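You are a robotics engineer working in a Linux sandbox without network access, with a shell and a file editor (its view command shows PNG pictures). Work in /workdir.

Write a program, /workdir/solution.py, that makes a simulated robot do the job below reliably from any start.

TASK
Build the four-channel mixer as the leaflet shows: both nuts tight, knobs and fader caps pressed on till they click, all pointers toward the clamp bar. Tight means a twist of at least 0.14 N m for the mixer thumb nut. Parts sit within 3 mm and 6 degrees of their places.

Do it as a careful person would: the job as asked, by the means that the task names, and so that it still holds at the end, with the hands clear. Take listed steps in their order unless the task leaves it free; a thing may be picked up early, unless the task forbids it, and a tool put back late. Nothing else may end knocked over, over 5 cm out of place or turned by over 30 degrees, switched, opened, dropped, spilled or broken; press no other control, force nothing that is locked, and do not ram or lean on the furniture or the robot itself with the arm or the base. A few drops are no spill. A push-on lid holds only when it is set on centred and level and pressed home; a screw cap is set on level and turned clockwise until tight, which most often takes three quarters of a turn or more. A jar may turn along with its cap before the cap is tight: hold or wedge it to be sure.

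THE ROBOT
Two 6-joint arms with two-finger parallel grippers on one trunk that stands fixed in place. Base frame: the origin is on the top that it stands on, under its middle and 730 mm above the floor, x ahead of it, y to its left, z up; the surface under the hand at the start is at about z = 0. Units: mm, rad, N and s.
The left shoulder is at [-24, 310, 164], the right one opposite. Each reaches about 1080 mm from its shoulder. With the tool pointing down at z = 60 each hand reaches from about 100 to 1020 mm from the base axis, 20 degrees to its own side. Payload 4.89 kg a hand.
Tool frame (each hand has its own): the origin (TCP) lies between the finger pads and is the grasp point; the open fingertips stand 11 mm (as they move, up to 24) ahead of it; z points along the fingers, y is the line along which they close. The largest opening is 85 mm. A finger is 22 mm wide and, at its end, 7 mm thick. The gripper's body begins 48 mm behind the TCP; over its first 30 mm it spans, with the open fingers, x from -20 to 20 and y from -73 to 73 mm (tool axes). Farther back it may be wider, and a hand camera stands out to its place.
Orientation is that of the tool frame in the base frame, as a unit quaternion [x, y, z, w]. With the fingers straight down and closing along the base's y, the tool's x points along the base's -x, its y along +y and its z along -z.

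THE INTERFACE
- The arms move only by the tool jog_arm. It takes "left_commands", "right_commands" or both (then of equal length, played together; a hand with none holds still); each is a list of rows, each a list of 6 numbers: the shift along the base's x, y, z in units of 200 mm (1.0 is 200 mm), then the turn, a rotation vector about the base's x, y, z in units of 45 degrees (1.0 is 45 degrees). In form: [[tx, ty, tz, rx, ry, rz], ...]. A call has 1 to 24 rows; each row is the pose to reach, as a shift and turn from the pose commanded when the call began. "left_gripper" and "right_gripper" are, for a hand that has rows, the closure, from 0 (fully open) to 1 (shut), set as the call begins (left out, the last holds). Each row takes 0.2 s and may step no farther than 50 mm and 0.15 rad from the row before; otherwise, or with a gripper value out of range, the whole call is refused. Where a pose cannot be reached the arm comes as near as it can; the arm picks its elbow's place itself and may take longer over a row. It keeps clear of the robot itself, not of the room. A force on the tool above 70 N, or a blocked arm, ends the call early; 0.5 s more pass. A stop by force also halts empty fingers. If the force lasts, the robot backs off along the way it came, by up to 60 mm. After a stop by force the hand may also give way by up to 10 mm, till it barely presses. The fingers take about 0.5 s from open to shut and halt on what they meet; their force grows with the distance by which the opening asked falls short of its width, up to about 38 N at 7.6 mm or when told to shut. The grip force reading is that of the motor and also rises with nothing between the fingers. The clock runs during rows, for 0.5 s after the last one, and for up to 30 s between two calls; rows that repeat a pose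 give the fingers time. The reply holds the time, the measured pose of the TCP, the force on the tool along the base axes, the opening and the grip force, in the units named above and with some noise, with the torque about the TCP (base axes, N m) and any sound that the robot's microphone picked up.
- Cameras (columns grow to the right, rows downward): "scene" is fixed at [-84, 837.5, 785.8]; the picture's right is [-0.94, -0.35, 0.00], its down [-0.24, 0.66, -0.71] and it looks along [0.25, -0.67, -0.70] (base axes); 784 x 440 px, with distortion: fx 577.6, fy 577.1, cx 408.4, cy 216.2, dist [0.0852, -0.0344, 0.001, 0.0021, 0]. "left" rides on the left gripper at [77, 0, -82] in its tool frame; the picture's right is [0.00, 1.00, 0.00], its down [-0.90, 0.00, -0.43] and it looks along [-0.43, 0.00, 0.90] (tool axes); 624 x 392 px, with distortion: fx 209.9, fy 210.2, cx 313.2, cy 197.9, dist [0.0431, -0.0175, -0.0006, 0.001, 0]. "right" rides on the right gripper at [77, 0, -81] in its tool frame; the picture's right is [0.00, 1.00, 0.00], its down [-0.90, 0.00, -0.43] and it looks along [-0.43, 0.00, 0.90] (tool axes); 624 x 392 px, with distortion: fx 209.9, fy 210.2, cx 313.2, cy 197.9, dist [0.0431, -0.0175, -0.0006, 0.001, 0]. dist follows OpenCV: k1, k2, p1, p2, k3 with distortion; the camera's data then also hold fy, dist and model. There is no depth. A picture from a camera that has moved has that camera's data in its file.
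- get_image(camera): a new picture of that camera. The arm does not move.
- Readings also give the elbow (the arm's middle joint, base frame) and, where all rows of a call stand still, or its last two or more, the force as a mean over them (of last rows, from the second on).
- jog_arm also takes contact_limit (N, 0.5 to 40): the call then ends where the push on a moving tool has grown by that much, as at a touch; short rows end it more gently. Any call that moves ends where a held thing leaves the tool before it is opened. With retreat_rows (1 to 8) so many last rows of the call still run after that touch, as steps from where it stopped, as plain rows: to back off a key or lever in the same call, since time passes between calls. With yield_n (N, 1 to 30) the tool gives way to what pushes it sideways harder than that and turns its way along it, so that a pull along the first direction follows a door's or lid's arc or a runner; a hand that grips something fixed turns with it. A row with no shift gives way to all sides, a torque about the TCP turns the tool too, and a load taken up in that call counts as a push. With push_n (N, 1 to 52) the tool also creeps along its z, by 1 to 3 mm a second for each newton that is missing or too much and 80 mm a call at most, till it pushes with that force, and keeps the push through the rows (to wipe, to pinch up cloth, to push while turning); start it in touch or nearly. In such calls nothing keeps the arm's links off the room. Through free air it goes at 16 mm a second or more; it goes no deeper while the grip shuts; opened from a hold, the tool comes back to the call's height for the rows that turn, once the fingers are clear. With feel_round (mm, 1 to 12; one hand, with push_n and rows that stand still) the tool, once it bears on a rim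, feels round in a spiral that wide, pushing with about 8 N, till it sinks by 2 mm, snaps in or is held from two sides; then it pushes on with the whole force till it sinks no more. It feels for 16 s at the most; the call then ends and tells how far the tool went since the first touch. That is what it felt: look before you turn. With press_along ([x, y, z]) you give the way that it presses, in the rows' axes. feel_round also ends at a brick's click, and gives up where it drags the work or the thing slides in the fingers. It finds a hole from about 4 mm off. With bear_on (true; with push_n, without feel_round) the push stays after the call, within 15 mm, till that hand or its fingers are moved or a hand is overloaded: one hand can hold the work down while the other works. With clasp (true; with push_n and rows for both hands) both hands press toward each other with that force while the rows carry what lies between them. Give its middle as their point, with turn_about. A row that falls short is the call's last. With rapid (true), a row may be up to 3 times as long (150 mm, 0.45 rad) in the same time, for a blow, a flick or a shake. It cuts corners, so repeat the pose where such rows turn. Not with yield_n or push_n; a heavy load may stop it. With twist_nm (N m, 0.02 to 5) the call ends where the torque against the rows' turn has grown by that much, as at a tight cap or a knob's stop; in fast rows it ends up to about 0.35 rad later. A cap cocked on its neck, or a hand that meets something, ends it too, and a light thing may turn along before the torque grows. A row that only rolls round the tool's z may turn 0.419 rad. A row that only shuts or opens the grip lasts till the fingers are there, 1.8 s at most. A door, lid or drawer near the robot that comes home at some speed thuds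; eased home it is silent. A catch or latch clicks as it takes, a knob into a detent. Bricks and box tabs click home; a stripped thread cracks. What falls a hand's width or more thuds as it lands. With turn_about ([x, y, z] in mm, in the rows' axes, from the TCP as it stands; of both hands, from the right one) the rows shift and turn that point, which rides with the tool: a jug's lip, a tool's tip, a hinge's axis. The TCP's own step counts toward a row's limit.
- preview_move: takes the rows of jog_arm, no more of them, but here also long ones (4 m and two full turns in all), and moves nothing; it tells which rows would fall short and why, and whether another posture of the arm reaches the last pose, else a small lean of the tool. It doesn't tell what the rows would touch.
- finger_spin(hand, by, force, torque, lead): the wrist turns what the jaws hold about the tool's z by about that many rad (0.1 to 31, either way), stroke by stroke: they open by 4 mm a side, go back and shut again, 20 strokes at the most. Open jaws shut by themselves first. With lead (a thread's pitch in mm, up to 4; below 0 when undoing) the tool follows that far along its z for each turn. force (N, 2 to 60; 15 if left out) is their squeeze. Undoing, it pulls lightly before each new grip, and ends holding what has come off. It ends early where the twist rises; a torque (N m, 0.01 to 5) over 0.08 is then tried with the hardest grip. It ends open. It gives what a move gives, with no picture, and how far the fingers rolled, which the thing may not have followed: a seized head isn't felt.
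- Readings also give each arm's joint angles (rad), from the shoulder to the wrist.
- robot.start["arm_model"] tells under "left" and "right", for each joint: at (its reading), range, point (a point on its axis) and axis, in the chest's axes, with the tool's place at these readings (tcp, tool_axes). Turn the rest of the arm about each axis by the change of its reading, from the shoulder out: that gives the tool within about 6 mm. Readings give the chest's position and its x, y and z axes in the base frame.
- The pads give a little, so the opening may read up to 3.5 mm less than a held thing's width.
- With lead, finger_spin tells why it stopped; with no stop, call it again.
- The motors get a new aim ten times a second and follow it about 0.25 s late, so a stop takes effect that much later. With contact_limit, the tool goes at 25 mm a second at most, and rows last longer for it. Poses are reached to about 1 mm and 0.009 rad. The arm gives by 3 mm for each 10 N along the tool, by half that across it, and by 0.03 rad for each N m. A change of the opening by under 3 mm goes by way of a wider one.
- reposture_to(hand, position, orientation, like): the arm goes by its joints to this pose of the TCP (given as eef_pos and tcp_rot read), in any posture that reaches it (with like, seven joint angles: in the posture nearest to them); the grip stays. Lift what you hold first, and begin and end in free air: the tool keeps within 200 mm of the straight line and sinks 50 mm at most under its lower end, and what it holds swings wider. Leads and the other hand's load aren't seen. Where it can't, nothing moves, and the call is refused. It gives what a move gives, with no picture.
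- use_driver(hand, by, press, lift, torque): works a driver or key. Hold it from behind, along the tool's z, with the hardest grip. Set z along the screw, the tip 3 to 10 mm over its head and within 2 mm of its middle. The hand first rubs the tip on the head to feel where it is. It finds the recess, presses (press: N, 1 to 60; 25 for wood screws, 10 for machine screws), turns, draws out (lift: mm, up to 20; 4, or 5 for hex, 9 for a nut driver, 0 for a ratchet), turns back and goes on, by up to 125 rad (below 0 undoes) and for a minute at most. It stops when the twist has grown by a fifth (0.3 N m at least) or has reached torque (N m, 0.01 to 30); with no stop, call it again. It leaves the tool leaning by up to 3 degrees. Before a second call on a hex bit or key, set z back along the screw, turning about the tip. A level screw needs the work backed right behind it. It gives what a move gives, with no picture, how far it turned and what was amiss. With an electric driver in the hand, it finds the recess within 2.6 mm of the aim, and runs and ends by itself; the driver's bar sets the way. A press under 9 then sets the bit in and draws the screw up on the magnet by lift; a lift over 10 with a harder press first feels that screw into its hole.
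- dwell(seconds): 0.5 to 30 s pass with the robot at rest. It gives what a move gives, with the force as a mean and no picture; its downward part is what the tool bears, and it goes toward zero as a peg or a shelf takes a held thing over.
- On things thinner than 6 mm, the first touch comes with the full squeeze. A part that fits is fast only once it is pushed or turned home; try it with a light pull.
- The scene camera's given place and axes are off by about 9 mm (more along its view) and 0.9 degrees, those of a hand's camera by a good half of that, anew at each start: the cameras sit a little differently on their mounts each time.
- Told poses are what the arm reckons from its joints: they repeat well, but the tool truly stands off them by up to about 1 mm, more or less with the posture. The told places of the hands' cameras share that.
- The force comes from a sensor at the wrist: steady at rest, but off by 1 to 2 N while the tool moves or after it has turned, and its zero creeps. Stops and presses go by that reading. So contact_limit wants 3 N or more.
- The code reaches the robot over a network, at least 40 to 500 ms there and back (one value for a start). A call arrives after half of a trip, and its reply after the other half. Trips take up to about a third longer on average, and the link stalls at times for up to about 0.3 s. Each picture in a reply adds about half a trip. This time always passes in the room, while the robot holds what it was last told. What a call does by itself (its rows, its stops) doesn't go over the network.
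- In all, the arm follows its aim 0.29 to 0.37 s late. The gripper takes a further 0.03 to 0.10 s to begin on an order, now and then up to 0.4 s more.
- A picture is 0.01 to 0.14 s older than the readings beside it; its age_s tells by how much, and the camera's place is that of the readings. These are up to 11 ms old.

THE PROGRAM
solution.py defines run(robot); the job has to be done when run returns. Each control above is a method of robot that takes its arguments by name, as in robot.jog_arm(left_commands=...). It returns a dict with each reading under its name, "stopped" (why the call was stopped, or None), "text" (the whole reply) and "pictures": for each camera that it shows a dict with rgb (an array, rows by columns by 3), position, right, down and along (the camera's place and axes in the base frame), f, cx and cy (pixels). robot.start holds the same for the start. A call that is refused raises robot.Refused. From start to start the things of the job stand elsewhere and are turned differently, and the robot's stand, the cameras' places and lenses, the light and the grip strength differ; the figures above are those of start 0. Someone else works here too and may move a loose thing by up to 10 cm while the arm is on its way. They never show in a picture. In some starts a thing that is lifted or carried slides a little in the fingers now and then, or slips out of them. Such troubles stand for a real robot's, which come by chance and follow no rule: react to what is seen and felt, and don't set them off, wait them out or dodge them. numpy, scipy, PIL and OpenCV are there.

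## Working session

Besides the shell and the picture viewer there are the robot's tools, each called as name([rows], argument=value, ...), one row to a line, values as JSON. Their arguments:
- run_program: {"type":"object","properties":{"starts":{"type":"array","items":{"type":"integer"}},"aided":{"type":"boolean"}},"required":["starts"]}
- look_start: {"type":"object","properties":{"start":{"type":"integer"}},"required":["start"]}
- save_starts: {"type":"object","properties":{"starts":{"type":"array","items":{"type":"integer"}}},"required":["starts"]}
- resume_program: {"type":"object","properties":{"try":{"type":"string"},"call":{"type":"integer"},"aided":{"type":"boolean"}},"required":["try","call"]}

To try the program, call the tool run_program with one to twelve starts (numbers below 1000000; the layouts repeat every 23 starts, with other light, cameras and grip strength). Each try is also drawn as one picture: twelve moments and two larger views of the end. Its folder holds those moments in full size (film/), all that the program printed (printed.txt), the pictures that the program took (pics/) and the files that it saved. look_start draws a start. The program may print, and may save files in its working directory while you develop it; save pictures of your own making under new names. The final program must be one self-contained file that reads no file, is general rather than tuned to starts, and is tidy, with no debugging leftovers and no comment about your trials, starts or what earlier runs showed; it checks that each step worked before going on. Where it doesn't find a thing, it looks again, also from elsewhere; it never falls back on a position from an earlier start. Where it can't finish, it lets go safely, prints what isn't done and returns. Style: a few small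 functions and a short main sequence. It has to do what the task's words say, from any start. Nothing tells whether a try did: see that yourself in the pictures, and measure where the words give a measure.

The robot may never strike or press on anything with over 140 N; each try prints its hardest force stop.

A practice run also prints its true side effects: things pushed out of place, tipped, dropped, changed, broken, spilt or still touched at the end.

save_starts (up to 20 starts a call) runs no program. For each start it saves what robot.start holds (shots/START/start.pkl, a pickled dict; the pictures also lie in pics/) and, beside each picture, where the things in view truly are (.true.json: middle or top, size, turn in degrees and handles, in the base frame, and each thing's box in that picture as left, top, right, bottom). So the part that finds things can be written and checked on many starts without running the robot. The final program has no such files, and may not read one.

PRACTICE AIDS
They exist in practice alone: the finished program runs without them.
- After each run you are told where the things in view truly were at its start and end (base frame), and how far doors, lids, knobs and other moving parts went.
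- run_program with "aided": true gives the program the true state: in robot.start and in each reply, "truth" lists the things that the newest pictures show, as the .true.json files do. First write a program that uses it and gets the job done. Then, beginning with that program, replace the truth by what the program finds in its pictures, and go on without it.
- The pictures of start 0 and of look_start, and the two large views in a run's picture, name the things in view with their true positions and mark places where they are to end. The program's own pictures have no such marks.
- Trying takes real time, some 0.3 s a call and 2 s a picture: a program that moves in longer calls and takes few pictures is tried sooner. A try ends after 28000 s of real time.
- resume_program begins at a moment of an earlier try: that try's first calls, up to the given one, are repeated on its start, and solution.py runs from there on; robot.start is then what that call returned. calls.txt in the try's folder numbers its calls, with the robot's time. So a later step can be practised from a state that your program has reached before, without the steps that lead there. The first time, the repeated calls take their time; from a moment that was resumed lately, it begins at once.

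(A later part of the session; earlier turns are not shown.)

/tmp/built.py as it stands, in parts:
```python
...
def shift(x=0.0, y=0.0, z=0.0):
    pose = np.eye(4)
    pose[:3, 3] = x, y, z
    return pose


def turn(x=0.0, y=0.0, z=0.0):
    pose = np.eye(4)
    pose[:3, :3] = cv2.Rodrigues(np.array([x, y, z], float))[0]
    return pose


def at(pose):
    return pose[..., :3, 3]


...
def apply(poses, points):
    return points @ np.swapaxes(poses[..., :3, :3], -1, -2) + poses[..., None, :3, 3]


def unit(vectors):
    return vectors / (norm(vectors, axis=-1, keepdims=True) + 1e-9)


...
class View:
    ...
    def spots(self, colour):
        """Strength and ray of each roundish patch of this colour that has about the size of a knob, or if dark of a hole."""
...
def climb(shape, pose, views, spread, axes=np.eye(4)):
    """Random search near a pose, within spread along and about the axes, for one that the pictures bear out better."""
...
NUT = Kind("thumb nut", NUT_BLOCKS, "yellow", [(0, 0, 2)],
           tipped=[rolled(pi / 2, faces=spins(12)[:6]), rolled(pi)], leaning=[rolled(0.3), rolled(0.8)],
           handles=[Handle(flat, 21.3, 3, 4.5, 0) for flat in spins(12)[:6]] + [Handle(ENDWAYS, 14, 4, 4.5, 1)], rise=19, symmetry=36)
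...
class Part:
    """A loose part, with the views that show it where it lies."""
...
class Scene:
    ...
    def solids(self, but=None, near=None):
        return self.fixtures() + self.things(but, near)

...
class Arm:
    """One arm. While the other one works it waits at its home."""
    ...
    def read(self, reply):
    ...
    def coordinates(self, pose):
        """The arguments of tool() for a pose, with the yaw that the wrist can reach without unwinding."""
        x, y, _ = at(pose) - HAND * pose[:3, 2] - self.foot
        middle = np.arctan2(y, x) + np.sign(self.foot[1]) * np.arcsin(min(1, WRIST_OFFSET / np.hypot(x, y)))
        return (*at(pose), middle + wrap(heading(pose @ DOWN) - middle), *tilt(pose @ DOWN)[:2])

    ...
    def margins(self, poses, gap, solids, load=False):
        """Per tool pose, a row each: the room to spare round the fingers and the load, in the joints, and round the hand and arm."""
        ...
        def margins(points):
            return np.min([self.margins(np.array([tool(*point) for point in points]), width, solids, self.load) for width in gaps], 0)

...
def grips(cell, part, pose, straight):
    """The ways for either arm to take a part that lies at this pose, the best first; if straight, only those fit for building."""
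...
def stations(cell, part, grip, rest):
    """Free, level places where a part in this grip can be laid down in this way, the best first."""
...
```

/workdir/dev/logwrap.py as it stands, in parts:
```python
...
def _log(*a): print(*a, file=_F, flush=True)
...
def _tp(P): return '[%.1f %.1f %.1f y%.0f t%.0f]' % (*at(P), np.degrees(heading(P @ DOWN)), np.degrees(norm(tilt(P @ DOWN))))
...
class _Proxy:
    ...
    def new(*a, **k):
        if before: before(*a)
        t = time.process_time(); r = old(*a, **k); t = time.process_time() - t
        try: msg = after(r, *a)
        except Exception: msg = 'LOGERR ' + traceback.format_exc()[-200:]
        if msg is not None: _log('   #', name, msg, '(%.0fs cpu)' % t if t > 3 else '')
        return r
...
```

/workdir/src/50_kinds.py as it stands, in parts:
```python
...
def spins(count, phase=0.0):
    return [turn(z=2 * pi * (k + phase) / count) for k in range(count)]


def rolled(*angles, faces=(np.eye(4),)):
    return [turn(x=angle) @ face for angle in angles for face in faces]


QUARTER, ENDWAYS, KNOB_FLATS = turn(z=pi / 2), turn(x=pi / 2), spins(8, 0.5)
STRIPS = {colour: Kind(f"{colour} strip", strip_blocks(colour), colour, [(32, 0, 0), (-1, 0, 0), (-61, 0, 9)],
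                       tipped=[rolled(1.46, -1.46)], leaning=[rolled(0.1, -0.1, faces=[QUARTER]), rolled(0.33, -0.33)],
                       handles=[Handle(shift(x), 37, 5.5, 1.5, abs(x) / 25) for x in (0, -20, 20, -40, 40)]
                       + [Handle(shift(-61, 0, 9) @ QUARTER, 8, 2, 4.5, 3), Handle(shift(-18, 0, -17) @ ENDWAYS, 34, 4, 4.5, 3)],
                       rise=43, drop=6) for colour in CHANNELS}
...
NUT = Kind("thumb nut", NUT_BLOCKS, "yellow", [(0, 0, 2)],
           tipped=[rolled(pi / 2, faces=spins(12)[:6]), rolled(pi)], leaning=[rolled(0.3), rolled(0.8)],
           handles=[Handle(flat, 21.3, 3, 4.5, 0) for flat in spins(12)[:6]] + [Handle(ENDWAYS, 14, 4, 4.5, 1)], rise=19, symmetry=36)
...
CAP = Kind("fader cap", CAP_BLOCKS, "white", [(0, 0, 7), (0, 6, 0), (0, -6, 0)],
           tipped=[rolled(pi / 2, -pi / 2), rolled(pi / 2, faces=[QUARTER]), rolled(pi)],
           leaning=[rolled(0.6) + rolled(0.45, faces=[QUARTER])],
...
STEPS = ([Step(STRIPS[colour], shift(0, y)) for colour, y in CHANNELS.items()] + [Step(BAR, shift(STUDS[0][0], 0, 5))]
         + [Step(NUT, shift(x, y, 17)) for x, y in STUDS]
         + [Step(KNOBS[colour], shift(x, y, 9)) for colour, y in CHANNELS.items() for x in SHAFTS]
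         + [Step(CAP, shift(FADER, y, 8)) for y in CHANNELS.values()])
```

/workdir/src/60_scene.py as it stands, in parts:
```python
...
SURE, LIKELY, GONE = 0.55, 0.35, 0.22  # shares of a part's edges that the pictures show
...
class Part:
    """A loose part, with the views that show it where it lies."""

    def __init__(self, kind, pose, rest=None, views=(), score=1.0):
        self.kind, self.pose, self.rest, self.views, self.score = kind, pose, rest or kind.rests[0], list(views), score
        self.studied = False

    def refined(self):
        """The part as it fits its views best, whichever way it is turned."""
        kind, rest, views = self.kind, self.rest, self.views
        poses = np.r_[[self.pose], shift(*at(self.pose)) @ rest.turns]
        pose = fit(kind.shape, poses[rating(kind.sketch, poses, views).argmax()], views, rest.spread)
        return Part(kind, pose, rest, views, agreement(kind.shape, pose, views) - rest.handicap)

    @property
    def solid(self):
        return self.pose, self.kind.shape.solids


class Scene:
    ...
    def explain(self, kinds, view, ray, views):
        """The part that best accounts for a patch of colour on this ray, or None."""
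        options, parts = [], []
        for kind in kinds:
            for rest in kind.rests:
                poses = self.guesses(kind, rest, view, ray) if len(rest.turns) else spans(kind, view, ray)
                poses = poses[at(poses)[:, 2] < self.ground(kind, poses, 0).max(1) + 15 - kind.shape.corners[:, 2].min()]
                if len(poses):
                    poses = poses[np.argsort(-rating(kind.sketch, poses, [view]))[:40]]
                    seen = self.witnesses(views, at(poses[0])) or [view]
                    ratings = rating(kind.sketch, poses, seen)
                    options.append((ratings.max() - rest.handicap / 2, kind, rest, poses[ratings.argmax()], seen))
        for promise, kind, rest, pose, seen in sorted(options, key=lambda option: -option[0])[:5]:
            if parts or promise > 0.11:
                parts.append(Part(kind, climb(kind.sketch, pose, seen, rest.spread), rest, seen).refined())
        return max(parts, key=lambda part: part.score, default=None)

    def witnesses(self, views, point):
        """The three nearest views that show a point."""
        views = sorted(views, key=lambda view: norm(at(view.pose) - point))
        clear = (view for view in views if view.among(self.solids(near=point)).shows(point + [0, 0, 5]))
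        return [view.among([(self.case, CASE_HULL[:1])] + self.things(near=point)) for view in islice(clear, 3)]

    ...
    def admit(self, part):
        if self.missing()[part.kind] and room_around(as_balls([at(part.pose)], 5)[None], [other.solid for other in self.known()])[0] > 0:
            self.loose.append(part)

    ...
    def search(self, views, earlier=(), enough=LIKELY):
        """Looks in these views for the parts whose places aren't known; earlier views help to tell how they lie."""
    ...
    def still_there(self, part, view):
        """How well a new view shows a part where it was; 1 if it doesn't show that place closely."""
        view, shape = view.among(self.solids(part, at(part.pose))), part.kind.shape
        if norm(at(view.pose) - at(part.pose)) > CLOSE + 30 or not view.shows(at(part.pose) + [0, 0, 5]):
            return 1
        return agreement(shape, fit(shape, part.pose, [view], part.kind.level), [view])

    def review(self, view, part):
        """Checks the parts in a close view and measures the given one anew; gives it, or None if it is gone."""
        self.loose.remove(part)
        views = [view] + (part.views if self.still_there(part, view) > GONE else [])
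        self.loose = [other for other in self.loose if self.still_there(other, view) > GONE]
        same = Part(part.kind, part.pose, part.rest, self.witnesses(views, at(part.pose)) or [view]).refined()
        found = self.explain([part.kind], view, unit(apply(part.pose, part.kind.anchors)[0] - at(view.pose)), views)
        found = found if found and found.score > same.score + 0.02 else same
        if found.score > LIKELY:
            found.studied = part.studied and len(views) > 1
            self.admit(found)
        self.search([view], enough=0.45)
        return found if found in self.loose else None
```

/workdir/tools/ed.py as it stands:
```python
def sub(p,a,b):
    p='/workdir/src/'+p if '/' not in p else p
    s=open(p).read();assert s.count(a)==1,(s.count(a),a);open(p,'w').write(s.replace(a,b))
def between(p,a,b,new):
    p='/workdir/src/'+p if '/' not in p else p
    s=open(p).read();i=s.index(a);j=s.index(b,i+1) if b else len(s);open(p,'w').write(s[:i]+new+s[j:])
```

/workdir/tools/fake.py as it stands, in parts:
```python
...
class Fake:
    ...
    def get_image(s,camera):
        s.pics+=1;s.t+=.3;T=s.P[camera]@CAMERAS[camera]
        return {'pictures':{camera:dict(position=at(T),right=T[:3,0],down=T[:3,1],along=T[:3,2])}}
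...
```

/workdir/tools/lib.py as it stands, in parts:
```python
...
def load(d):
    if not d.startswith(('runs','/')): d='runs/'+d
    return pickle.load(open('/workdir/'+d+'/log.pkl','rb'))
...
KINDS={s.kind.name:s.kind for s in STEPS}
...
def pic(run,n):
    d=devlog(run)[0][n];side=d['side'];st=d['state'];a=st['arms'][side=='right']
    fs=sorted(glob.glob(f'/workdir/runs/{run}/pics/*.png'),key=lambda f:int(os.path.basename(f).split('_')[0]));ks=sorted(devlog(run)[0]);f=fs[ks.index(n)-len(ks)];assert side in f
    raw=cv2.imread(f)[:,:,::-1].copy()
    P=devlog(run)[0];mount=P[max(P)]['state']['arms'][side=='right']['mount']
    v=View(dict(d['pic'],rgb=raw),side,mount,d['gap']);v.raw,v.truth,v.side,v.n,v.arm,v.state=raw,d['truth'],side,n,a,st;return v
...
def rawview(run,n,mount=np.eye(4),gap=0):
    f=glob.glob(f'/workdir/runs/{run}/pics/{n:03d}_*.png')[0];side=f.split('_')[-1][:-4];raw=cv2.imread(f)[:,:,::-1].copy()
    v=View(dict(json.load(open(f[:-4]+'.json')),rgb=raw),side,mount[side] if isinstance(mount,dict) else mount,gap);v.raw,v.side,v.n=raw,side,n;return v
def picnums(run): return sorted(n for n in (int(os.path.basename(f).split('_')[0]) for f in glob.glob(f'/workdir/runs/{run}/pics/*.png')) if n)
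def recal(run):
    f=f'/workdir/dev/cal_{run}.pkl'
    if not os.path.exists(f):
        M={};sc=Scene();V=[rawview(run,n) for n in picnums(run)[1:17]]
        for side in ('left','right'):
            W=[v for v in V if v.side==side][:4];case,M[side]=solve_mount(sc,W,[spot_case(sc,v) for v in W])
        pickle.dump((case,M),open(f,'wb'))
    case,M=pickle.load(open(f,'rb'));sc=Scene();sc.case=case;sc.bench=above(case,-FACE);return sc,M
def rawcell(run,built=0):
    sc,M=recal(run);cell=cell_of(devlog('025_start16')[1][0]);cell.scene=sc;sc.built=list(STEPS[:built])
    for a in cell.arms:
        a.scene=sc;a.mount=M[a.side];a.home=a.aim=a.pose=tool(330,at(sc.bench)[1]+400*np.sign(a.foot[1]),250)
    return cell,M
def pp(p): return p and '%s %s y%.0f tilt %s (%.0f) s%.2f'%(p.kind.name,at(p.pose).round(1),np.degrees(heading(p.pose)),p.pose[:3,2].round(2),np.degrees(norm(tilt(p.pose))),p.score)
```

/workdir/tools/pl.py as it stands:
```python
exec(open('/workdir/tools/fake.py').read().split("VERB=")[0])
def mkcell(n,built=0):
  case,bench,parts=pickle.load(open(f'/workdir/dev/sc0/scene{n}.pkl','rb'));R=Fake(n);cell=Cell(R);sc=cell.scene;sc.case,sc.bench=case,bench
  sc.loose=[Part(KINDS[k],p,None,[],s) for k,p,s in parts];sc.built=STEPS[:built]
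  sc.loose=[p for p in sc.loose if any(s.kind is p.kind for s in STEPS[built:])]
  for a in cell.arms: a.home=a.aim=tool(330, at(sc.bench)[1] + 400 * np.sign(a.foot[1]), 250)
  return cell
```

View /workdir/view/a.png

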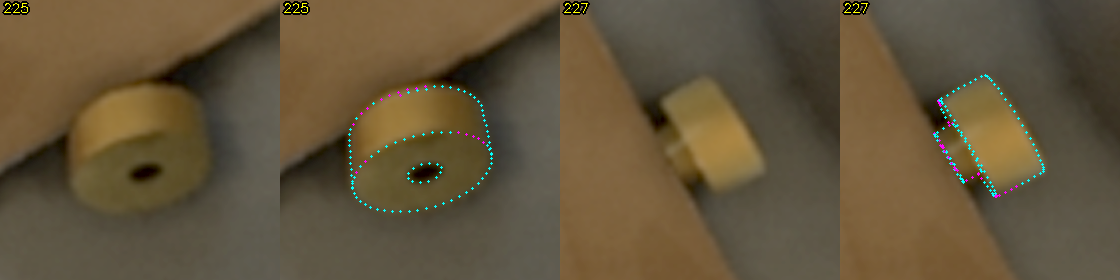

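```bash
cd /workdir && cat > /tmp/b.py <<'EOF'
exec(open('/workdir/tools/lib.py').read())
run='029_start1018';cell,M=rawcell(run,6);sc=cell.scene
sc.bench,L=pickle.load(open('/workdir/dev/s1018.pkl','rb'));sc.loose=[Part(KINDS[n],P) for n,P in L]
nut=[p for p in sc.loose if p.kind is NUT][0]
for g in grips(cell,nut,nut.pose,False):
    print(g.arm.side,round(g.cost,1),g.width,'tool z in part',g.pose[:3,2],'y',g.pose[:3,1],np.round(g.arm.coordinates(nut.pose@g.pose),2))
    for rest in NUT.rests[:3]:
        tools = rest.turns @ g.pose
        print('   ',tools[:,2,2].min().round(2),((tools[:, 2, 2] < -0.45) & (abs(tools[:, 2, 1]) < 0.35)).sum(),len(stations(cell,nut,g,rest)))
print(len(NUT.sideways))
EOF
python /tmp/b.py; cat tools/mc2.py; cat tools/fake.py | head -70
```

```text
right 1.9 21.3 tool z in part [ 0.5  -0.87 -0.  ] y [ 0.87  0.5  -0.  ] [ 192.36 -417.55   30.57   -3.1    -0.04    0.73]
    -0.0 0 0
    -0.87 0 0
    0.0 0 0
right 2.8 21.3 tool z in part [ 0.5  -0.87 -0.  ] y [-0.87 -0.5   0.  ] [ 192.36 -417.55   30.57    0.04   -0.04    0.73]
    -0.0 0 0
    -0.87 0 0
    0.0 0 0
right 3.3 21.3 tool z in part [ 0.36 -0.93 -0.  ] y [ 0.93  0.36 -0.  ] [ 191.28 -420.62   29.25   -3.16    0.12    0.73]
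    -0.0 0 0
    -0.93 0 0
    0.0 0 0
right 3.5 21.3 tool z in part [ 0.62 -0.78 -0.  ] y [ 0.78  0.62 -0.  ] [ 191.02 -414.61   29.18   -3.05   -0.2     0.71]
    -0.0 0 0
    -0.78 0 0
    0.0 0 0
right 3.8 21.3 tool z in part [ 0.48 -0.84  0.26] y [-0.87 -0.5   0.  ] [ 197.25 -417.38   27.3     0.04   -0.05    0.99]
    0.26 0 0
    -0.84 0 0
    -0.26 0 0
right 4.0 21.3 tool z in part [ 0.36 -0.93 -0.  ] y [-0.93 -0.36  0.  ] [ 191.28 -420.62   29.25   -0.02    0.12    0.73]
    -0.0 0 0
    -0.93 0 0
    0.0 0 0
right 4.4 21.3 tool z in part [ 0.35 -0.9   0.26] y [-0.93 -0.37 -0.04] [ 195.86 -420.46   26.34   -0.04    0.13    0.99]
    0.26 0 0
    -0.9 0 0
    -0.26 0 0
right 4.5 21.3 tool z in part [ 0.61 -0.75  0.26] y [-0.78 -0.62  0.04] [ 195.6  -414.45   26.27    0.12   -0.23    0.97]
    0.26 0 0
    -0.75 0 0
    -0.26 0 0
1
"""mc2.py KIND N SEED [tip]: planner + routes coverage over random poses"""
exec(open('/workdir/tools/pl.py').read())
name,N,seed=sys.argv[1],int(sys.argv[2]),int(sys.argv[3]);rng=np.random.default_rng(seed);tip='tip' in sys.argv
bad=0;T=[]
for i in range(N):
    n=int(rng.choice([0,0,0,5,6,8,9]));idx=int(rng.choice([j for j,s in enumerate(STEPS) if name in s.kind.name]));step=STEPS[idx];kind=step.kind
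    cell=mkcell(n,idx);sc=cell.scene;sc.loose=[]
    while True:
        rest=kind.rests[int(rng.choice([j for j,r in enumerate(kind.rests) if r.handicap==0.03]))] if tip else kind.rests[0]
        P=rest.turns[rng.integers(len(rest.turns))].copy();P[:2,3]=rng.uniform((130,120),(400,540)) if name=='strip' else rng.uniform((60,-560),(495,120))
        g=sc.ground(kind,P[None],1)[0]
        if g.max()>10 or g.min()<-5 or (np.ptp(g)>1 and not kind.long): continue
        P[2,3]=0;P[2,3]=g.max()-apply(P,kind.shape.corners)[:,2].min()
        if room_around(carried(above(P,22)[None],kind.balls),sc.fixtures())[0]>12: break
    if 'only' in sys.argv and i not in eval(sys.argv[-1]): continue
    part=Part(kind,P,rest);sc.loose=[part];t=time.time();hops=[];done=False
    for k in range(10):
        for a in cell.arms: a.aim,a.load,a.gap=a.home,None,0
        m=plan(cell,part,step)
        if not m: hops.append('NOPLAN');break
        arm=m.grip.arm;G=part.pose@m.grip.pose;tag='%s%s w%d c%.1f'%(arm.side[0],'' if m.station else '!',m.grip.width,m.grip.cost)
        if not arm.route(above(G,HOVER),m.grip.opening): hops.append(tag+' NOREACH');cell.failures.append(G);continue
        if m.grip.width:
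            sc.loose=[];arm.aim,arm.load,arm.hold,arm.gap,arm.grip=above(G,HOVER),kind,inv(m.grip.pose),m.grip.width,m.grip
            if m.station is None and arm.route(above(sc.case@m.place@m.grip.pose,kind.rise),arm.gap): hops.append(tag);done=True;break
            held=Part(kind,arm.aim@arm.hold)
            st=next((p for p in chain([m.station] if m.station else [],(p for r in kind.rests[:1]+kind.sideways for p in stations(cell,held,m.grip,r)[:3])) if arm.route(above(p.pose@m.grip.pose,20),arm.gap)),None)
            if not st: hops.append(tag+' NOROUTE');sc.loose=[part];cell.failures+=[G]*3;continue
            part=st
        else: part=m.station
        hops.append(tag);sc.loose=[part]
    T.append(time.time()-t);bad+=not done
    if not done or len(hops)>3 or any('NO' in h for h in hops): print(i,'ok ' if done else 'BAD',idx,'casey',CY[n],at(P).round(),'x',P[:3,0].round(1),'z',P[:3,2].round(1),hops,'%.0fs'%T[-1],flush=True)
print(name,'tip' if tip else '','bad',bad,'of',N,'time mean %.0f max %.0f'%(np.mean(T),max(T)))
exec(open('/workdir/tools/lib.py').read())
import traceback
class Refused(Exception): pass
class FV:
    def __init__(s,picture,side,mount,gap):
        s.told=told(picture);s.tool=s.told@inv(CAMERAS[side]);s.pose=s.told
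    def correct(s,m):pass
    def among(s,x):return s
class Fake:
    Refused=Refused
    def __init__(s,n):
        s.start=pickle.load(open(f'/workdir/shots/{n}/start.pkl','rb'));s.t=0;s.calls=0;s.pics=0
        s.P={k:told(s.start['pictures'][k])@inv(CAMERAS[k]) for k in('left','right')};s.gap={k:85 for k in s.P};s.width={k:0 for k in s.P}
        s.b={k:at(s.P[k])-s.start[k+'_eef_pos'] for k in s.P}
    def reply(s,text=''):
        r={'stopped':None,'text':text}
        for k in s.P: r[k+'_eef_pos']=list(at(s.P[k])-s.b[k]);r[k+'_tcp_rot']=list(Rotation.from_matrix(s.P[k][:3,:3]).as_quat());r[k+'_finger_gap']=s.gap[k]
        return r
    def jog_arm(s,**a):
        k='left' if 'left_commands' in a else 'right';rows=np.array(a[k+'_commands']);assert 1<=len(rows)<=24
        m=3 if a.get('rapid') else 1;last=s.P[k]
        for r in rows:
            P=turn(*r[3:]*pi/4)@s.P[k];P[:3,3]=at(s.P[k])+200*r[:3]
            w=rotvec(P@inv(last));roll=abs(unit(w)@last[:3,2])>0.9999
            if norm(at(P)-at(last))>50*m or norm(w)>(max(0.419*(roll and norm(at(P)-at(last))<0.2),0.15*m)): raise Refused(f'row {norm(at(P)-at(last))} {norm(w)} {a.keys()}')
            last=P
        s.P[k]=last;s.t+=0.2*len(rows)+0.7;s.calls+=1
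        if k+'_gripper' in a:
            g=85*(1-a[k+'_gripper']);assert 0<=a[k+'_gripper']<=1
            s.gap[k]=21.3 if abs(g-19)<.01 else max(g,s.width[k])
        return s.reply('heard: snap' if 'contact_limit' in a else '')
    def finger_spin(s,hand,**a): s.t+=20;return s.reply('rose to the torque')
    def get_image(s,camera):
        s.pics+=1;s.t+=.3;T=s.P[camera]@CAMERAS[camera]
        return {'pictures':{camera:dict(position=at(T),right=T[:3,0],down=T[:3,1],along=T[:3,2])}}
View=FV
VERB='-v' in sys.argv
for n in [int(a) for a in sys.argv[1:] if a!='-v']:
    case,bench,parts=pickle.load(open(f'/workdir/dev/sc0/scene{n%23}.pkl','rb'));R=Fake(n);out=[]
    if '_fetch' not in globals(): _fetch,_go,_plan=fetch,Arm.go,plan
    spot_case=lambda sc,v:case
    solve_mount=lambda *a:(case,np.eye(4))
    agreement=lambda *a:1
    fit=lambda shape,pose,*a:pose
    def search(sc,views,*a,**k):
        if not sc.loose and not sc.built: sc.loose=[Part(KINDS[k],p,None,[],s) for k,p,s in parts]
    Scene.search=search;Scene.review=lambda sc,v,p:p;Scene.follow_case=lambda *a:True
    measure_hold=lambda *a:True
    sits_right=seen_at_place=lambda *a:True
    def fetch(cell,part,grip):
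        R.width[grip.arm.side]=grip.width;ok=_fetch(cell,part,grip);R.width[grip.arm.side]=0
        if not ok: out.append(f'FETCHFAIL {part.kind.name}')
        return ok
    def go(arm,goal,gap=None):
        t=time.time();ok=_go(arm,goal,gap)
        if not ok: out.append(f'NOGO {arm.side} {np.round(arm.coordinates(arm.aim),1)} -> {np.round(arm.coordinates(goal),1)} m={arm.margins(goal[None],arm.gap if gap is None else gap,arm.scene.solids(),arm.load).ravel().round()} {traceback.extract_stack()[-2].name} {time.time()-t:.0f}s')
        elif time.time()-t>4: out.append(f'slow go {time.time()-t:.0f}')
        return ok
    Arm.go=go
    def plan(cell,part,step):
        t=time.time();m=_plan(cell,part,step)
        if VERB or not m or m.station is not None or time.time()-t>5:
            out.append(f'{step.kind.name} at {at(part.pose).round()} tilt {np.degrees(norm(tilt(part.pose))):.0f}: '+('NOPLAN' if not m else f'{m.grip.arm.side} w{m.grip.width} c{m.grip.cost:.1f} {np.round(m.grip.arm.coordinates(part.pose@m.grip.pose)[3:],2)} -> {"place" if m.station is None else np.round(m.grip.arm.coordinates(m.station.pose@m.grip.pose),2)}')+f' {time.time()-t:.0f}s')
        return m
    t0=time.time();print('==',n)
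    try: run(R)
    except Exception: print(traceback.format_exc()[-900:])
    seen=[]
    for o in out:
        if o not in seen: seen.append(o)
```

```bash
cd /workdir && cp -r src dev/src_029 && python - <<'EOF'
exec(open('tools/ed.py').read())
sub('50_kinds.py',"tipped=[rolled(pi / 2, faces=spins(12)[:6]), rolled(pi)]","tipped=[rolled(pi / 2, faces=spins(12)), rolled(pi)]")
sub('50_kinds.py',"rolled(pi / 2, faces=[QUARTER]), rolled(pi)]","rolled(pi / 2, -pi / 2, faces=[QUARTER]), rolled(pi)]")
sub('60_scene.py','''    @property
    def solid(self):''','''    def askew(self):
        """A long part as it fits its views best if it may lie anyhow near this pose."""
        kind, rest, pose = self.kind, self.kind.rests[-1], self.pose
        for scale in (2, 1):
            pose = climb(kind.sketch, pose, self.views, scale * rest.spread)
        return Part(kind, pose, rest, self.views).refined()

    @property
    def solid(self):''')
sub('60_scene.py','''        return max(parts, key=lambda part: part.score, default=None)
''','''        parts += [part.askew() for part in sorted(parts, key=lambda part: -part.score)[:2] if part.kind.long and part.score > 0.15]
        return max(parts, key=lambda part: part.score, default=None)
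''')
EOF
cat > /tmp/a.py <<'EOF'
exec(open('/workdir/tools/lib.py').read())
run='029_start2030';sc,M=recal(run);sc.built=list(STEPS[:2])
G=STRIPS['green'];sc.missing=lambda: Counter([G])-Counter(p.kind for p in sc.loose)
views=[];ims=[]
for n in [n for n in picnums(run) if 116<=n]:
  views=views[-9:]+[rawview(run,n,M)];v=views[-1];t=time.time()
  ray=unit(np.array([135,-10,17])-at(v.pose));sp=[round(float(s),2) for s,r in v.spots('green') if norm(r-ray)<0.08]
  out=[]
  for earlier in ([],views[:-1]):
    sc.doubts=[];sc.loose=[];sc.search(views[-1:],earlier,0.45);out+=[str(pp((sc.loose+sc.doubts+[None])[0]))[12:]]
  print(n,sp,' | '.join(out),'%.0fs'%(time.time()-t))
EOF
python /tmp/a.py; python /tmp/b.py | head -4
```

```text
116 [] [305.1 -75.7  88. ] y-0 tilt [-0.  0.  1.] (0) s0.09 | [305.1 -75.7  88. ] y-0 tilt [-0.  0.  1.] (0) s0.09 6s
119 [0.29] [147.5  53.   10.6] y75 tilt [-0.98  0.17 -0.04] (92) s0.40 | [149.1  48.3  16.3] y79 tilt [-0.96  0.19 -0.2 ] (102) s0.57 4s
123 [0.18] [148.1  45.5  10.4] y83 tilt [-0.97  0.2  -0.12] (97) s0.64 | [149.1  47.9  16.9] y79 tilt [-0.96  0.2  -0.2 ] (101) s0.54 10s
127 [] [ 396.1 -317.2   27.6] y90 tilt [0.99 0.   0.11] (84) s0.38 | [ 460.1 -368.    34. ] y0 tilt [-0.  0.  1.] (0) s0.21 4s
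130 [0.2] [135.   37.2  13.1] y63 tilt [-0.92  0.19  0.34] (70) s0.47 | [149.1  47.3  16.8] y78 tilt [-0.96  0.2  -0.2 ] (101) s0.53 8s
134 [0.25] [ 291.7 -104.9   72.6] y0 tilt [-0.    0.99  0.11] (84) s0.40 | [149.1  47.3  16.8] y78 tilt [-0.96  0.2  -0.2 ] (101) s0.53 10s
137 []  |  0s
141 [] [ 394.8 -343.8   27.6] y90 tilt [0.99 0.01 0.11] (84) s0.43 | [ 395.8 -343.7   27.6] y90 tilt [0.99 0.01 0.11] (84) s0.26 4s
143 []  | [ 395.6 -376.9   27.6] y-90 tilt [ 0.99 -0.    0.11] (84) s0.23 2s
146 [0.22] [217.6 -19.   76.8] y-100 tilt [0.14 0.14 0.98] (11) s0.35 |  11s
149 [] [282.3 -99.5  88. ] y0 tilt [-0. -0.  1.] (0) s0.19 |  4s
151 [0.18] [244.7 -74.7  73.2] y-109 tilt [-0.   -0.98 -0.22] (103) s0.22 | [149.5  47.   18.3] y79 tilt [-0.96  0.2  -0.2 ] (101) s0.49 8s
153 [0.24]  |  1s
157 [0.28] [265.8 -90.8  77.9] y2 tilt [-0.01  1.    0.03] (88) s0.37 | [269.5 -82.1  72.6] y8 tilt [-0.14  0.98  0.11] (84) s0.13 16s
159 [0.17] [148.3  47.   16.4] y80 tilt [-0.96  0.18 -0.19] (101) s0.57 |  5s
163 [0.15] [144.   48.7  18.6] y78 tilt [-0.97  0.2   0.11] (84) s0.67 |  1s
165 []  |  0s
168 [] [ 313.8 -183.4   43. ] y-111 tilt [-0.  0.  1.] (0) s0.29 |  2s
170 [] [ 395.7 -346.9   27.6] y89 tilt [ 0.99 -0.01  0.11] (84) s0.28 |  2s
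174 []  |  0s
177 []  |  0s
180 [0.17] [135.6  47.6  10.9] y-104 tilt [-0.91  0.19  0.36] (69) s0.70 | [150.6  48.   15.3] y79 tilt [-0.96  0.21 -0.16] (99) s0.42 8s
183 [0.22]  |  3s
186 [0.2] [282.9 -86.6  40.5] y1 tilt [-0.07 -0.07  1.  ] (6) s0.59 | [149.4  46.9  18.3] y78 tilt [-0.96  0.2  -0.19] (101) s0.49 16s
189 [] [ 298.4 -113.    88.2] y3 tilt [-0.27  0.34  0.9 ] (26) s0.16 | [ 270.7 -101.5   72.6] y180 tilt [-0.01 -0.99  0.11] (84) s0.15 3s
192 [0.24] [145.   47.   16.7] y76 tilt [-0.98  0.21  0.02] (89) s0.53 | [149.5  47.1  18.5] y78 tilt [-0.96  0.2  -0.2 ] (101) s0.50 2s
194 [0.1] [149.   47.   15.9] y77 tilt [-0.96  0.2  -0.21] (102) s0.51 | [149.5  47.1  18.5] y78 tilt [-0.96  0.2  -0.2 ] (101) s0.50 3s
197 []  |  1s
199 [] [ 394.1 -330.8   27.6] y90 tilt [0.99 0.   0.11] (84) s0.45 |  1s
203 []  |  0s
206 []  |  1s
209 [0.22] [229.4 -48.7  88. ] y180 tilt [ 0. -0.  1.] (0) s0.38 |  18s
213 [0.2] [147.4  51.7  12.4] y78 tilt [-0.96  0.2  -0.21] (102) s0.56 | [ 281.2 -114.4   88. ] y-180 tilt [0. 0. 1.] (0) s0.07 5s
215 [] [358.  -65.5  87.9] y91 tilt [0.17 0.02 0.99] (10) s0.35 |  4s
218 [0.14] [136.8  50.   18. ] y83 tilt [-0.88  0.18  0.45] (63) s0.45 | [150.7  47.7  16.5] y77 tilt [-0.96  0.19 -0.2 ] (102) s0.43 3s
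220 []  |  2s
224 [] [ 460.  -398.3   34. ] y0 tilt [-0.  0.  1.] (0) s0.49 | [ 314.8 -146.4   72.6] y1 tilt [-0.02  0.99  0.11] (84) s0.19 7s
226 [] [ 402.7 -355.3   31.8] y109 tilt [ 0.99 -0.   -0.11] (96) s0.35 | [ 396.3 -342.8   27.6] y90 tilt [0.99 0.01 0.11] (84) s0.20 3s
229 []  |  0s
232 [0.22] [229.2 -49.9  88. ] y-180 tilt [ 0. -0.  1.] (0) s0.40 | [206.2 -82.9  62.1] y35 tilt [-0.63  0.   -0.78] (141) s0.17 16s
right 1.9 21.3 tool z in part [ 0.5  -0.87 -0.  ] y [ 0.87  0.5  -0.  ] [ 192.36 -417.55   30.57   -3.1    -0.04    0.73]
    -0.0 0 0
    -1.0 26 53
    0.0 0 0
```

```bash
cd /workdir && python - <<'EOF'
exec(open('tools/ed.py').read())
sub('50_kinds.py',"""                       tipped=[rolled(1.46, -1.46)], leaning=[rolled(0.1, -0.1, faces=[QUARTER]), rolled(0.33, -0.33)],
""","""                       tipped=[rolled(1.46, -1.46)],
                       leaning=[rolled(0.1, -0.1, faces=[QUARTER]), rolled(0.33, -0.33), rolled(1.2, -1.2, 1.75, -1.75)],
""")
between('60_scene.py','    def review(self, view, part):',None,'''    def remeasure(self, part, views):
        """The part as these views show it, the first of them new."""
        same = Part(part.kind, part.pose, part.rest, self.witnesses(views, at(part.pose)) or views[:1]).refined()
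        found = self.explain([part.kind], views[0], unit(apply(part.pose, part.kind.anchors)[0] - at(views[0].pose)), views)
        return found if found and found.score > same.score + 0.02 else same

    def review(self, view, part):
        """Checks the parts in a close view and measures the given one anew; gives it, or None if it is gone."""
        self.loose.remove(part)
        self.loose = [other for other in self.loose if self.still_there(other, view) > GONE]
        found = self.remeasure(part, [view] + part.views)
        found.studied = part.studied
        if self.still_there(found, view) <= GONE:
            found = self.remeasure(part, [view])
        if found.score > LIKELY:
            self.admit(found)
        self.search([view], enough=0.45)
        return found if found in self.loose else None
''')
EOF
sed -i 's/for earlier in (\[\],views\[:-1\]):/for earlier in (views[:-1],):/; s/if 116<=n\]/if 116<=n<=183]/' /tmp/a.py; python /tmp/a.py; sed -n 71,140p dev/logwrap.py | cut -c1-260; cat tools/mk.py; cat tools/lg.sh
```

```text
116 [] [289.1 -96.4  61.4] y2 tilt [-0.    0.83 -0.56] (124) s0.35 3s
119 [0.29] [149.1  48.3  16.3] y79 tilt [-0.96  0.19 -0.2 ] (102) s0.62 2s
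123 [0.18] [149.1  47.9  16.8] y79 tilt [-0.96  0.2  -0.2 ] (101) s0.59 3s
127 [] [ 460.1 -368.    34. ] y0 tilt [-0.  0.  1.] (0) s0.21 2s
130 [0.2] [149.1  47.3  16.8] y78 tilt [-0.96  0.2  -0.2 ] (101) s0.59 3s
134 [0.25] [149.1  47.9  16.8] y79 tilt [-0.96  0.2  -0.2 ] (101) s0.59 3s
137 []  0s
141 [] [ 395.8 -343.7   27.6] y90 tilt [0.99 0.01 0.11] (84) s0.26 3s
143 [] [ 395.6 -376.9   27.6] y-90 tilt [ 0.99 -0.    0.11] (84) s0.23 2s
146 [0.22] [149.6  47.1  18. ] y79 tilt [-0.96  0.2  -0.19] (101) s0.55 10s
149 []  2s
151 [0.18] [149.5  47.   18.3] y79 tilt [-0.96  0.2  -0.2 ] (101) s0.55 8s
153 [0.24]  1s
157 [0.28] [150.   47.6  17.4] y79 tilt [-0.96  0.2  -0.19] (101) s0.53 10s
159 [0.17] [295.2 -70.8  50.3] y7 tilt [-0.04 -0.95 -0.32] (108) s0.27 7s
163 [0.15]  1s
165 []  0s
168 []  1s
170 []  1s
174 []  0s
177 []  0s
180 [0.17] [149.6  47.8  17.9] y78 tilt [-0.96  0.2  -0.2 ] (101) s0.53 8s
183 [0.22] [149.4  46.9  18.3] y78 tilt [-0.96  0.2  -0.19] (101) s0.54 3s
_hook(_G, 'plan', lambda m, cell, p, step: _part(p) + (' NOPLAN' if not m else ' %s w%s o%s c%.1f %s -> %s' % (m.grip.arm.side, m.grip.width, m.grip.opening, m.grip.cost, _tp(p.pose @ m.grip.pose), 'place' if m.station is None else _pp(m.station.pose))))
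_hook(_G, 'fetch', lambda r, *a: 'OK' if r else 'FAILED')
_hook(_G, 'measure_hold', lambda r, arm, v, *a: '%s %s %s %s %s' % (r, at(arm.hold), np.degrees(rotvec(arm.hold @ inv(_S['hold']))).round(1), _pp(v.tool @ arm.hold), _err(arm.load, v.tool @ arm.hold)), lambda arm, *a: _S.update(hold=arm.hold))
_hook(_G, 'line_up', lambda r, *a: 'FAILED' if r is None else _tp(r))
for _k in ('lay_in', 'press_on', 'screw_on', 'build_in'): _hook(_G, _k, lambda r, *a: 'OK' if r else 'FAILED')
_hook(_G, 'seen_at_place', lambda r, sc, step, *a: '%s PLACE %s' % (_part(r), _err(step.kind, sc.case @ step.place)))
_hook(_G, 'sits_right', lambda r, *a: None if r else 'FAILED')
_hook(_G, 'do_step', lambda *a: None, _begin)
_run = run
RESUME = None
def _restore(cell, robot):
    st = pickle.loads(base64.b64decode(RESUME)); _S['n'] = st['n']; _S['cell'] = cell
    sc = cell.scene = Scene(); cell.failures = []; sc.case, sc.bench = st['case'], st['bench']; sc.built = list(STEPS[:st['built']])
    for name, pose, score, studied, _ in st['loose']:
        sc.loose.append(Part(_KINDS[name], pose, min([r for r in _KINDS[name].rests if len(r.turns)], key=lambda r: abs(r.turns[:, 2, :3] - pose[2, :3]).sum(1).min()), [], score)); sc.loose[-1].studied = studied
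    cell.arms = []
    for d in st['arms']:
        a = Arm.__new__(Arm); vars(a).update(d); a.robot, a.scene = robot, sc; cell.arms.append(a)
        if 'left_eef_pos' in robot.start: a.load = None; a.read(robot.start); a.aim = a.pose
    cell.arms[0].other, cell.arms[1].other = cell.arms[::-1]
LAST = 99
def run(robot):
    if RESUME:
        Cell.__init__ = _restore; _G['find_case'] = _G['survey'] = lambda cell: None
    inner = do_step
    def step_(cell, step):
        if len(cell.scene.built) >= LAST: raise Stuck('dev stop')
        if not any(step is s for s in cell.scene.built): inner(cell, step)
    _G['do_step'] = step_
    try: _run(_Proxy(robot))
    except Exception: _log(traceback.format_exc()); print(traceback.format_exc()[-600:])
    _dump(); print('calls', _S['n'], 'clock', _S['clock'], 'cpu', round(time.process_time()), 'MB', __import__('resource').getrusage(0).ru_maxrss // 1024)
"""mk.py [clean] [resume RUN STEP] [last N] [extra FILE]"""
import sys,glob,pickle,base64
a=sys.argv[1:];s=''.join(open(f).read() for f in sorted(glob.glob('/workdir/src/*.py')))
if 'clean' not in a:
    w=open('/workdir/dev/logwrap.py').read()
    if 'resume' in a:
        i=a.index('resume');st=pickle.load(open(f'/workdir/runs/{a[i+1]}/dev.pkl','rb'));st=st[0][int(a[i+2][1:])]['state'] if a[i+2][0]=='p' else st[1][int(a[i+2])];print('call',st['n'])
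        w=w.replace('RESUME = None','RESUME = %r'%base64.b64encode(pickle.dumps(st)))
    if 'last' in a: w=w.replace('LAST = 99','LAST = '+a[a.index('last')+1])
    s+=w
    if 'extra' in a: s+=open(a[a.index('extra')+1]).read()
open('/workdir/solution.py','w').write(s);compile(s,'s','exec');print(len(s.splitlines()),'lines')
#!/bin/bash
# lg.sh RUN from to [width]
awk -v a=$2 -v b=$3 '/^[0-9]/{n=$1} n>=a && n<=b' /workdir/runs/$1/log.txt | grep -v "# admit" | sed -e 's/stops so far: [0-9]*, the hardest at [0-9]* N\( | \)\?//' -e 's/stopped in row \([0-9]*\) ([a-z]* hand): the force on the tool changed by as much as was asked.*/CONTACT r\1/' -e 's/; the commanded pose.*//' -e 's/contact_limit/cl/' -e 's/ tool went since the first touch//' | cut -c1-${4:-230}
```

```bash
cd /workdir && cat > dev/stress.py <<'EOF'

# ================================================================ dev: let go of the load on purpose while carrying it
_S['limit'] = 2600
_play = Arm.play; _drops = Counter(); _rng = [None]
PER_STEP = lambda n: 2 if n < 5 else 1
def _dropping(arm, poses, gap=None, **options):
    n = len(arm.scene.built)
    if arm.load and sys._getframe(1).f_code.co_name == 'go' and len(poses) > 6 and _drops[n] < PER_STEP(n):
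        rng = _rng[0] = _rng[0] or np.random.default_rng(int(abs(arm.mount[0, 3]) * 1e5))
        if rng.random() < 0.8:
            _drops[n] += 1; k = int(rng.integers(2, len(poses))); name = arm.load.name
            if not _play(arm, poses[:k], gap, **options): return False
            if at(arm.aim)[2] > 125:
                w = rng.normal(0, 0.12, 2).clip(-0.2, 0.2); P = [shift(*at(arm.aim)) @ turn(*w * f) @ shift(*-at(arm.aim)) @ arm.aim for f in (0.33, 0.66, 1)]
                if arm.margins(np.array(P), arm.gap, arm.scene.solids(), True).min() > 3: _play(arm, P)
            arm.load = None; _play(arm, [arm.aim] * 2, arm.gap + 6); _play(arm, [arm.aim] * 2, 0)
            r = arm.robot.r.get_image(camera='scene')
            tr = [(t['centre'], t['tilt']) for t in r.get('truth', []) if name.split()[0] in t['name'] and name.split()[1] in t['name']]
            _log('   # DROP', name, 'from', _tp(arm.aim), 'TRUE', tr)
            return False
    return _play(arm, poses, gap, **options)
Arm.play = _dropping
EOF
sed -i "s#glob.glob(f'/workdir/runs/{run}/pics/\*.png'),key=lambda f:int(os.path.basename(f).split('_')\[0\]));ks#(f for f in glob.glob(f'/workdir/runs/{run}/pics/*.png') if 'scene' not in f),key=lambda f:int(os.path.basename(f).split('_')[0]));ks#" tools/lib.py; grep -c "'scene' not in f" tools/lib.py; python tools/mk.py last 5 extra dev/stress.py
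```

```text
1
1620 lines
```

run_program(starts=[29,24,31,33], aided=true)

```text
start 29: the program ran to its end; ended at 720 s after 313 calls; force stops 0; side effects: none; picture: runs/030_start29/film.png
truly, at the start (base frame, mm): red channel strip middle [255.0, 324.0, 35.0], turned 141.0 degrees; yellow channel strip middle [293.0, 95.0, 35.0], turned -91.0 degrees; green channel strip middle [359.0, 363.0, 32.0], turned 5.0 degrees; blue channel strip middle [293.0, 163.0, 35.0], turned -92.0 degrees; clamp bar middle [233.0, -393.0, 14.0], turned 94.0 degrees; mixer thumb nut middle [182.0, -418.0, 10.0], turned -98.0 degrees; mixer thumb nut middle [290.0, -520.0, 7.0], turned -170.0 degrees; red mixer knob middle [160.0, -216.0, 9.0], turned 43.0 degrees; red mixer knob middle [461.0, -167.0, 9.0], turned 69.0 degrees; yellow mixer knob middle [480.0, -479.0, 9.0], turned 163.0 degrees; yellow mixer knob middle [425.0, -213.0, 9.0], turned 150.0 degrees; green mixer knob middle [84.0, -211.0, 9.0], turned 39.0 degrees; green mixer knob middle [406.0, -400.0, 9.0], turned -14.0 degrees; blue mixer knob middle [457.0, -399.0, 9.0], turned 23.0 degrees; blue mixer knob middle [346.0, -501.0, 9.0], turned 15.0 degrees; fader cap middle [440.0, -327.0, 7.0], turned -157.0 degrees
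truly, at the end (base frame, mm): red channel strip middle [293.0, -11.0, 46.0], turned -90.0 degrees; yellow channel strip middle [293.0, -49.0, 46.0], turned -90.0 degrees; green channel strip middle [293.0, -87.0, 46.0], turned -90.0 degrees; blue channel strip middle [293.0, -125.0, 46.0], turned -90.0 degrees; clamp bar middle [352.0, -69.0, 59.0], turned -90.0 degrees; mixer thumb nut middle [182.0, -418.0, 10.0], turned -99.0 degrees; mixer thumb nut middle [290.0, -520.0, 7.0], turned -170.0 degrees; red mixer knob middle [160.0, -216.0, 9.0], turned 43.0 degrees; red mixer knob middle [461.0, -167.0, 9.0], turned 69.0 degrees; yellow mixer knob middle [480.0, -479.0, 9.0], turned 163.0 degrees; yellow mixer knob middle [425.0, -213.0, 9.0], turned 150.0 degrees; green mixer knob middle [406.0, -400.0, 9.0], turned -14.0 degrees; blue mixer knob middle [457.0, -399.0, 9.0], turned 23.0 degrees; blue mixer knob middle [346.0, -501.0, 9.0], turned 15.0 degrees; fader cap middle [440.0, -327.0, 7.0], turned -157.0 degrees; fader cap middle [430.0, -253.0, 7.0], turned 100.0 degrees
Stopped: dev stop.
Not done: thumb nut, thumb nut, red knob, red knob, yellow knob, yellow knob, green knob, green knob, blue knob, blue knob, fader cap, fader cap, fader cap, fader cap.
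calls 305 clock 719.9 cpu 297 MB 439

start 24: the program ran to its end; ended at 552 s after 282 calls; force stops 0; side effects: none; picture: runs/030_start24/film.png
truly, at the start (base frame, mm): red channel strip middle [293.0, 331.0, 35.0], turned -88.0 degrees; yellow channel strip middle [293.0, 195.0, 35.0], turned -91.0 degrees; green channel strip middle [292.0, 485.0, 26.0], turned 92.0 degrees; blue channel strip middle [293.0, 263.0, 35.0], turned -92.0 degrees; clamp bar middle [176.0, -230.0, 13.0], turned -173.0 degrees; mixer thumb nut middle [457.0, -255.0, 7.0], turned 150.0 degrees; mixer thumb nut middle [477.0, -349.0, 7.0], turned -10.0 degrees; red mixer knob middle [362.0, -460.0, 9.0], turned 43.0 degrees; red mixer knob middle [351.0, -268.0, 18.0], turned -112.0 degrees; yellow mixer knob middle [150.0, -320.0, 9.0], turned 13.0 degrees; yellow mixer knob middle [179.0, 16.0, 9.0], turned 4.0 degrees; green mixer knob middle [448.0, -301.0, 9.0], turned 73.0 degrees; green mixer knob middle [440.0, -76.0, 9.0], turned -148.0 degrees; blue mixer knob middle [385.0, -402.0, 9.0], turned -48.0 degrees; blue mixer knob middle [470.0, -130.0, 9.0], turned -170.0 degrees; fader cap middle [432.0, -207.0, 7.0], turned -101.0 degrees
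truly, at the end (base frame, mm): red channel strip middle [293.0, 89.0, 46.0], turned -90.0 degrees; yellow channel strip middle [293.0, 51.0, 46.0], turned -90.0 degrees; green channel strip middle [292.0, 13.0, 46.0], turned -90.0 degrees; blue channel strip middle [292.0, -25.0, 46.0], turned -90.0 degrees; clamp bar middle [352.0, 31.0, 59.0], turned -90.0 degrees; mixer thumb nut middle [457.0, -255.0, 7.0], turned 150.0 degrees; mixer thumb nut middle [477.0, -349.0, 7.0], turned -10.0 degrees; red mixer knob middle [362.0, -460.0, 9.0], turned 43.0 degrees; red mixer knob middle [351.0, -268.0, 18.0], turned -112.0 degrees; yellow mixer knob middle [150.0, -320.0, 9.0], turned 13.0 degrees; yellow mixer knob middle [179.0, 16.0, 9.0], turned 4.0 degrees; green mixer knob middle [448.0, -301.0, 9.0], turned 73.0 degrees; green mixer knob middle [440.0, -76.0, 9.0], turned -148.0 degrees; blue mixer knob middle [385.0, -402.0, 9.0], turned -48.0 degrees; blue mixer knob middle [470.0, -130.0, 9.0], turned -170.0 degrees; fader cap middle [432.0, -207.0, 7.0], turned -101.0 degrees
Stopped: dev stop.
Not done: thumb nut, thumb nut, red knob, red knob, yellow knob, yellow knob, green knob, green knob, blue knob, blue knob, fader cap, fader cap, fader cap, fader cap.
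calls 275 clock 552.0 cpu 204 MB 412

start 31: the program ran to its end; ended at 487 s after 251 calls; force stops 0; side effects: none; picture: runs/030_start31/film.png
truly, at the start (base frame, mm): red channel strip middle [293.0, 181.0, 35.0], turned -88.0 degrees; yellow channel strip middle [293.0, 45.0, 35.0], turned -91.0 degrees; green channel strip middle [290.0, 326.0, 31.0], turned 152.0 degrees; blue channel strip middle [293.0, 113.0, 35.0], turned -92.0 degrees; clamp bar middle [217.0, -380.0, 14.0], turned -90.0 degrees; mixer thumb nut middle [406.0, -439.0, 11.0], turned -89.0 degrees; mixer thumb nut middle [458.0, -204.0, 7.0], turned 140.0 degrees; red mixer knob middle [293.0, -488.0, 18.0], turned 28.0 degrees; red mixer knob middle [440.0, -246.0, 9.0], turned 41.0 degrees; yellow mixer knob middle [144.0, -173.0, 9.0], turned -21.0 degrees; green mixer knob middle [430.0, -304.0, 9.0], turned -48.0 degrees; green mixer knob middle [463.0, -98.0, 9.0], turned 114.0 degrees; blue mixer knob middle [438.0, -439.0, 9.0], turned -70.0 degrees; blue mixer knob middle [484.0, -356.0, 9.0], turned -167.0 degrees; fader cap middle [296.0, -559.0, 7.0], turned -135.0 degrees; fader cap middle [421.0, -515.0, 7.0], turned 173.0 degrees
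truly, at the end (base frame, mm): red channel strip middle [291.0, -60.0, 46.0], turned -90.0 degrees; yellow channel strip middle [292.0, -97.0, 46.0], turned -90.0 degrees; green channel strip middle [292.0, -136.0, 46.0], turned -90.0 degrees; blue channel strip middle [291.0, -174.0, 46.0], turned -90.0 degrees; clamp bar middle [351.0, -117.0, 59.0], turned -90.0 degrees; mixer thumb nut middle [406.0, -439.0, 11.0], turned -89.0 degrees; mixer thumb nut middle [458.0, -204.0, 7.0], turned 140.0 degrees; red mixer knob middle [293.0, -488.0, 18.0], turned 28.0 degrees; red mixer knob middle [440.0, -246.0, 9.0], turned 41.0 degrees; yellow mixer knob middle [144.0, -173.0, 9.0], turned -21.0 degrees; green mixer knob middle [430.0, -304.0, 9.0], turned -48.0 degrees; green mixer knob middle [463.0, -98.0, 9.0], turned 114.0 degrees; blue mixer knob middle [438.0, -439.0, 9.0], turned -70.0 degrees; blue mixer knob middle [484.0, -356.0, 9.0], turned -167.0 degrees; fader cap middle [296.0, -559.0, 7.0], turned -135.0 degrees; fader cap middle [421.0, -515.0, 7.0], turned 173.0 degrees
Stopped: dev stop.
Not done: thumb nut, thumb nut, red knob, red knob, yellow knob, yellow knob, green knob, green knob, blue knob, blue knob, fader cap, fader cap, fader cap, fader cap.
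calls 244 clock 486.6 cpu 178 MB 404

start 33: the program ran to its end; ended at 795 s after 354 calls; force stops 0; side effects: none; picture: runs/030_start33/film.png
truly, at the start (base frame, mm): red channel strip middle [290.0, 315.0, 35.0], turned 108.0 degrees; yellow channel strip middle [293.0, 195.0, 35.0], turned -91.0 degrees; green channel strip middle [258.0, 488.0, 26.0], turned -153.0 degrees; blue channel strip middle [167.0, 130.0, 29.0], turned -176.0 degrees; clamp bar middle [217.0, -230.0, 14.0], turned -90.0 degrees; mixer thumb nut middle [48.0, -137.0, 7.0], turned 144.0 degrees; mixer thumb nut middle [274.0, -459.0, 7.0], turned 163.0 degrees; red mixer knob middle [344.0, -323.0, 18.0], turned -147.0 degrees; red mixer knob middle [450.0, -302.0, 9.0], turned 97.0 degrees; yellow mixer knob middle [452.0, 18.0, 9.0], turned -97.0 degrees; yellow mixer knob middle [299.0, -401.0, 9.0], turned 124.0 degrees; green mixer knob middle [479.0, -30.0, 9.0], turned -94.0 degrees; green mixer knob middle [414.0, -308.0, 8.0], turned -94.0 degrees; blue mixer knob middle [121.0, -73.0, 9.0], turned 29.0 degrees; blue mixer knob middle [258.0, -362.0, 18.0], turned -159.0 degrees; fader cap middle [91.0, -125.0, 7.0], turned 130.0 degrees
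truly, at the end (base frame, mm): red channel strip middle [293.0, 89.0, 46.0], turned -90.0 degrees; yellow channel strip middle [294.0, 51.0, 46.0], turned -90.0 degrees; green channel strip middle [293.0, 13.0, 46.0], turned -90.0 degrees; blue channel strip middle [293.0, -25.0, 46.0], turned -90.0 degrees; clamp bar middle [353.0, 33.0, 59.0], turned -90.0 degrees; mixer thumb nut middle [48.0, -137.0, 7.0], turned 144.0 degrees; mixer thumb nut middle [274.0, -459.0, 7.0], turned 163.0 degrees; red mixer knob middle [344.0, -323.0, 18.0], turned -147.0 degrees; red mixer knob middle [450.0, -302.0, 9.0], turned 97.0 degrees; yellow mixer knob middle [452.0, 18.0, 9.0], turned -97.0 degrees; yellow mixer knob middle [299.0, -401.0, 9.0], turned 124.0 degrees; green mixer knob middle [479.0, -30.0, 9.0], turned -94.0 degrees; green mixer knob middle [414.0, -308.0, 8.0], turned -94.0 degrees; blue mixer knob middle [121.0, -73.0, 9.0], turned 29.0 degrees; blue mixer knob middle [258.0, -362.0, 18.0], turned -159.0 degrees; fader cap middle [91.0, -125.0, 7.0], turned 130.0 degrees
The blue strip has slipped out of the left hand.
Stopped: dev stop.
Not done: thumb nut, thumb nut, red knob, red knob, yellow knob, yellow knob, green knob, green knob, blue knob, blue knob, fader cap, fader cap, fader cap, fader cap.
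calls 348 clock 795.1 cpu 292 MB 469
```

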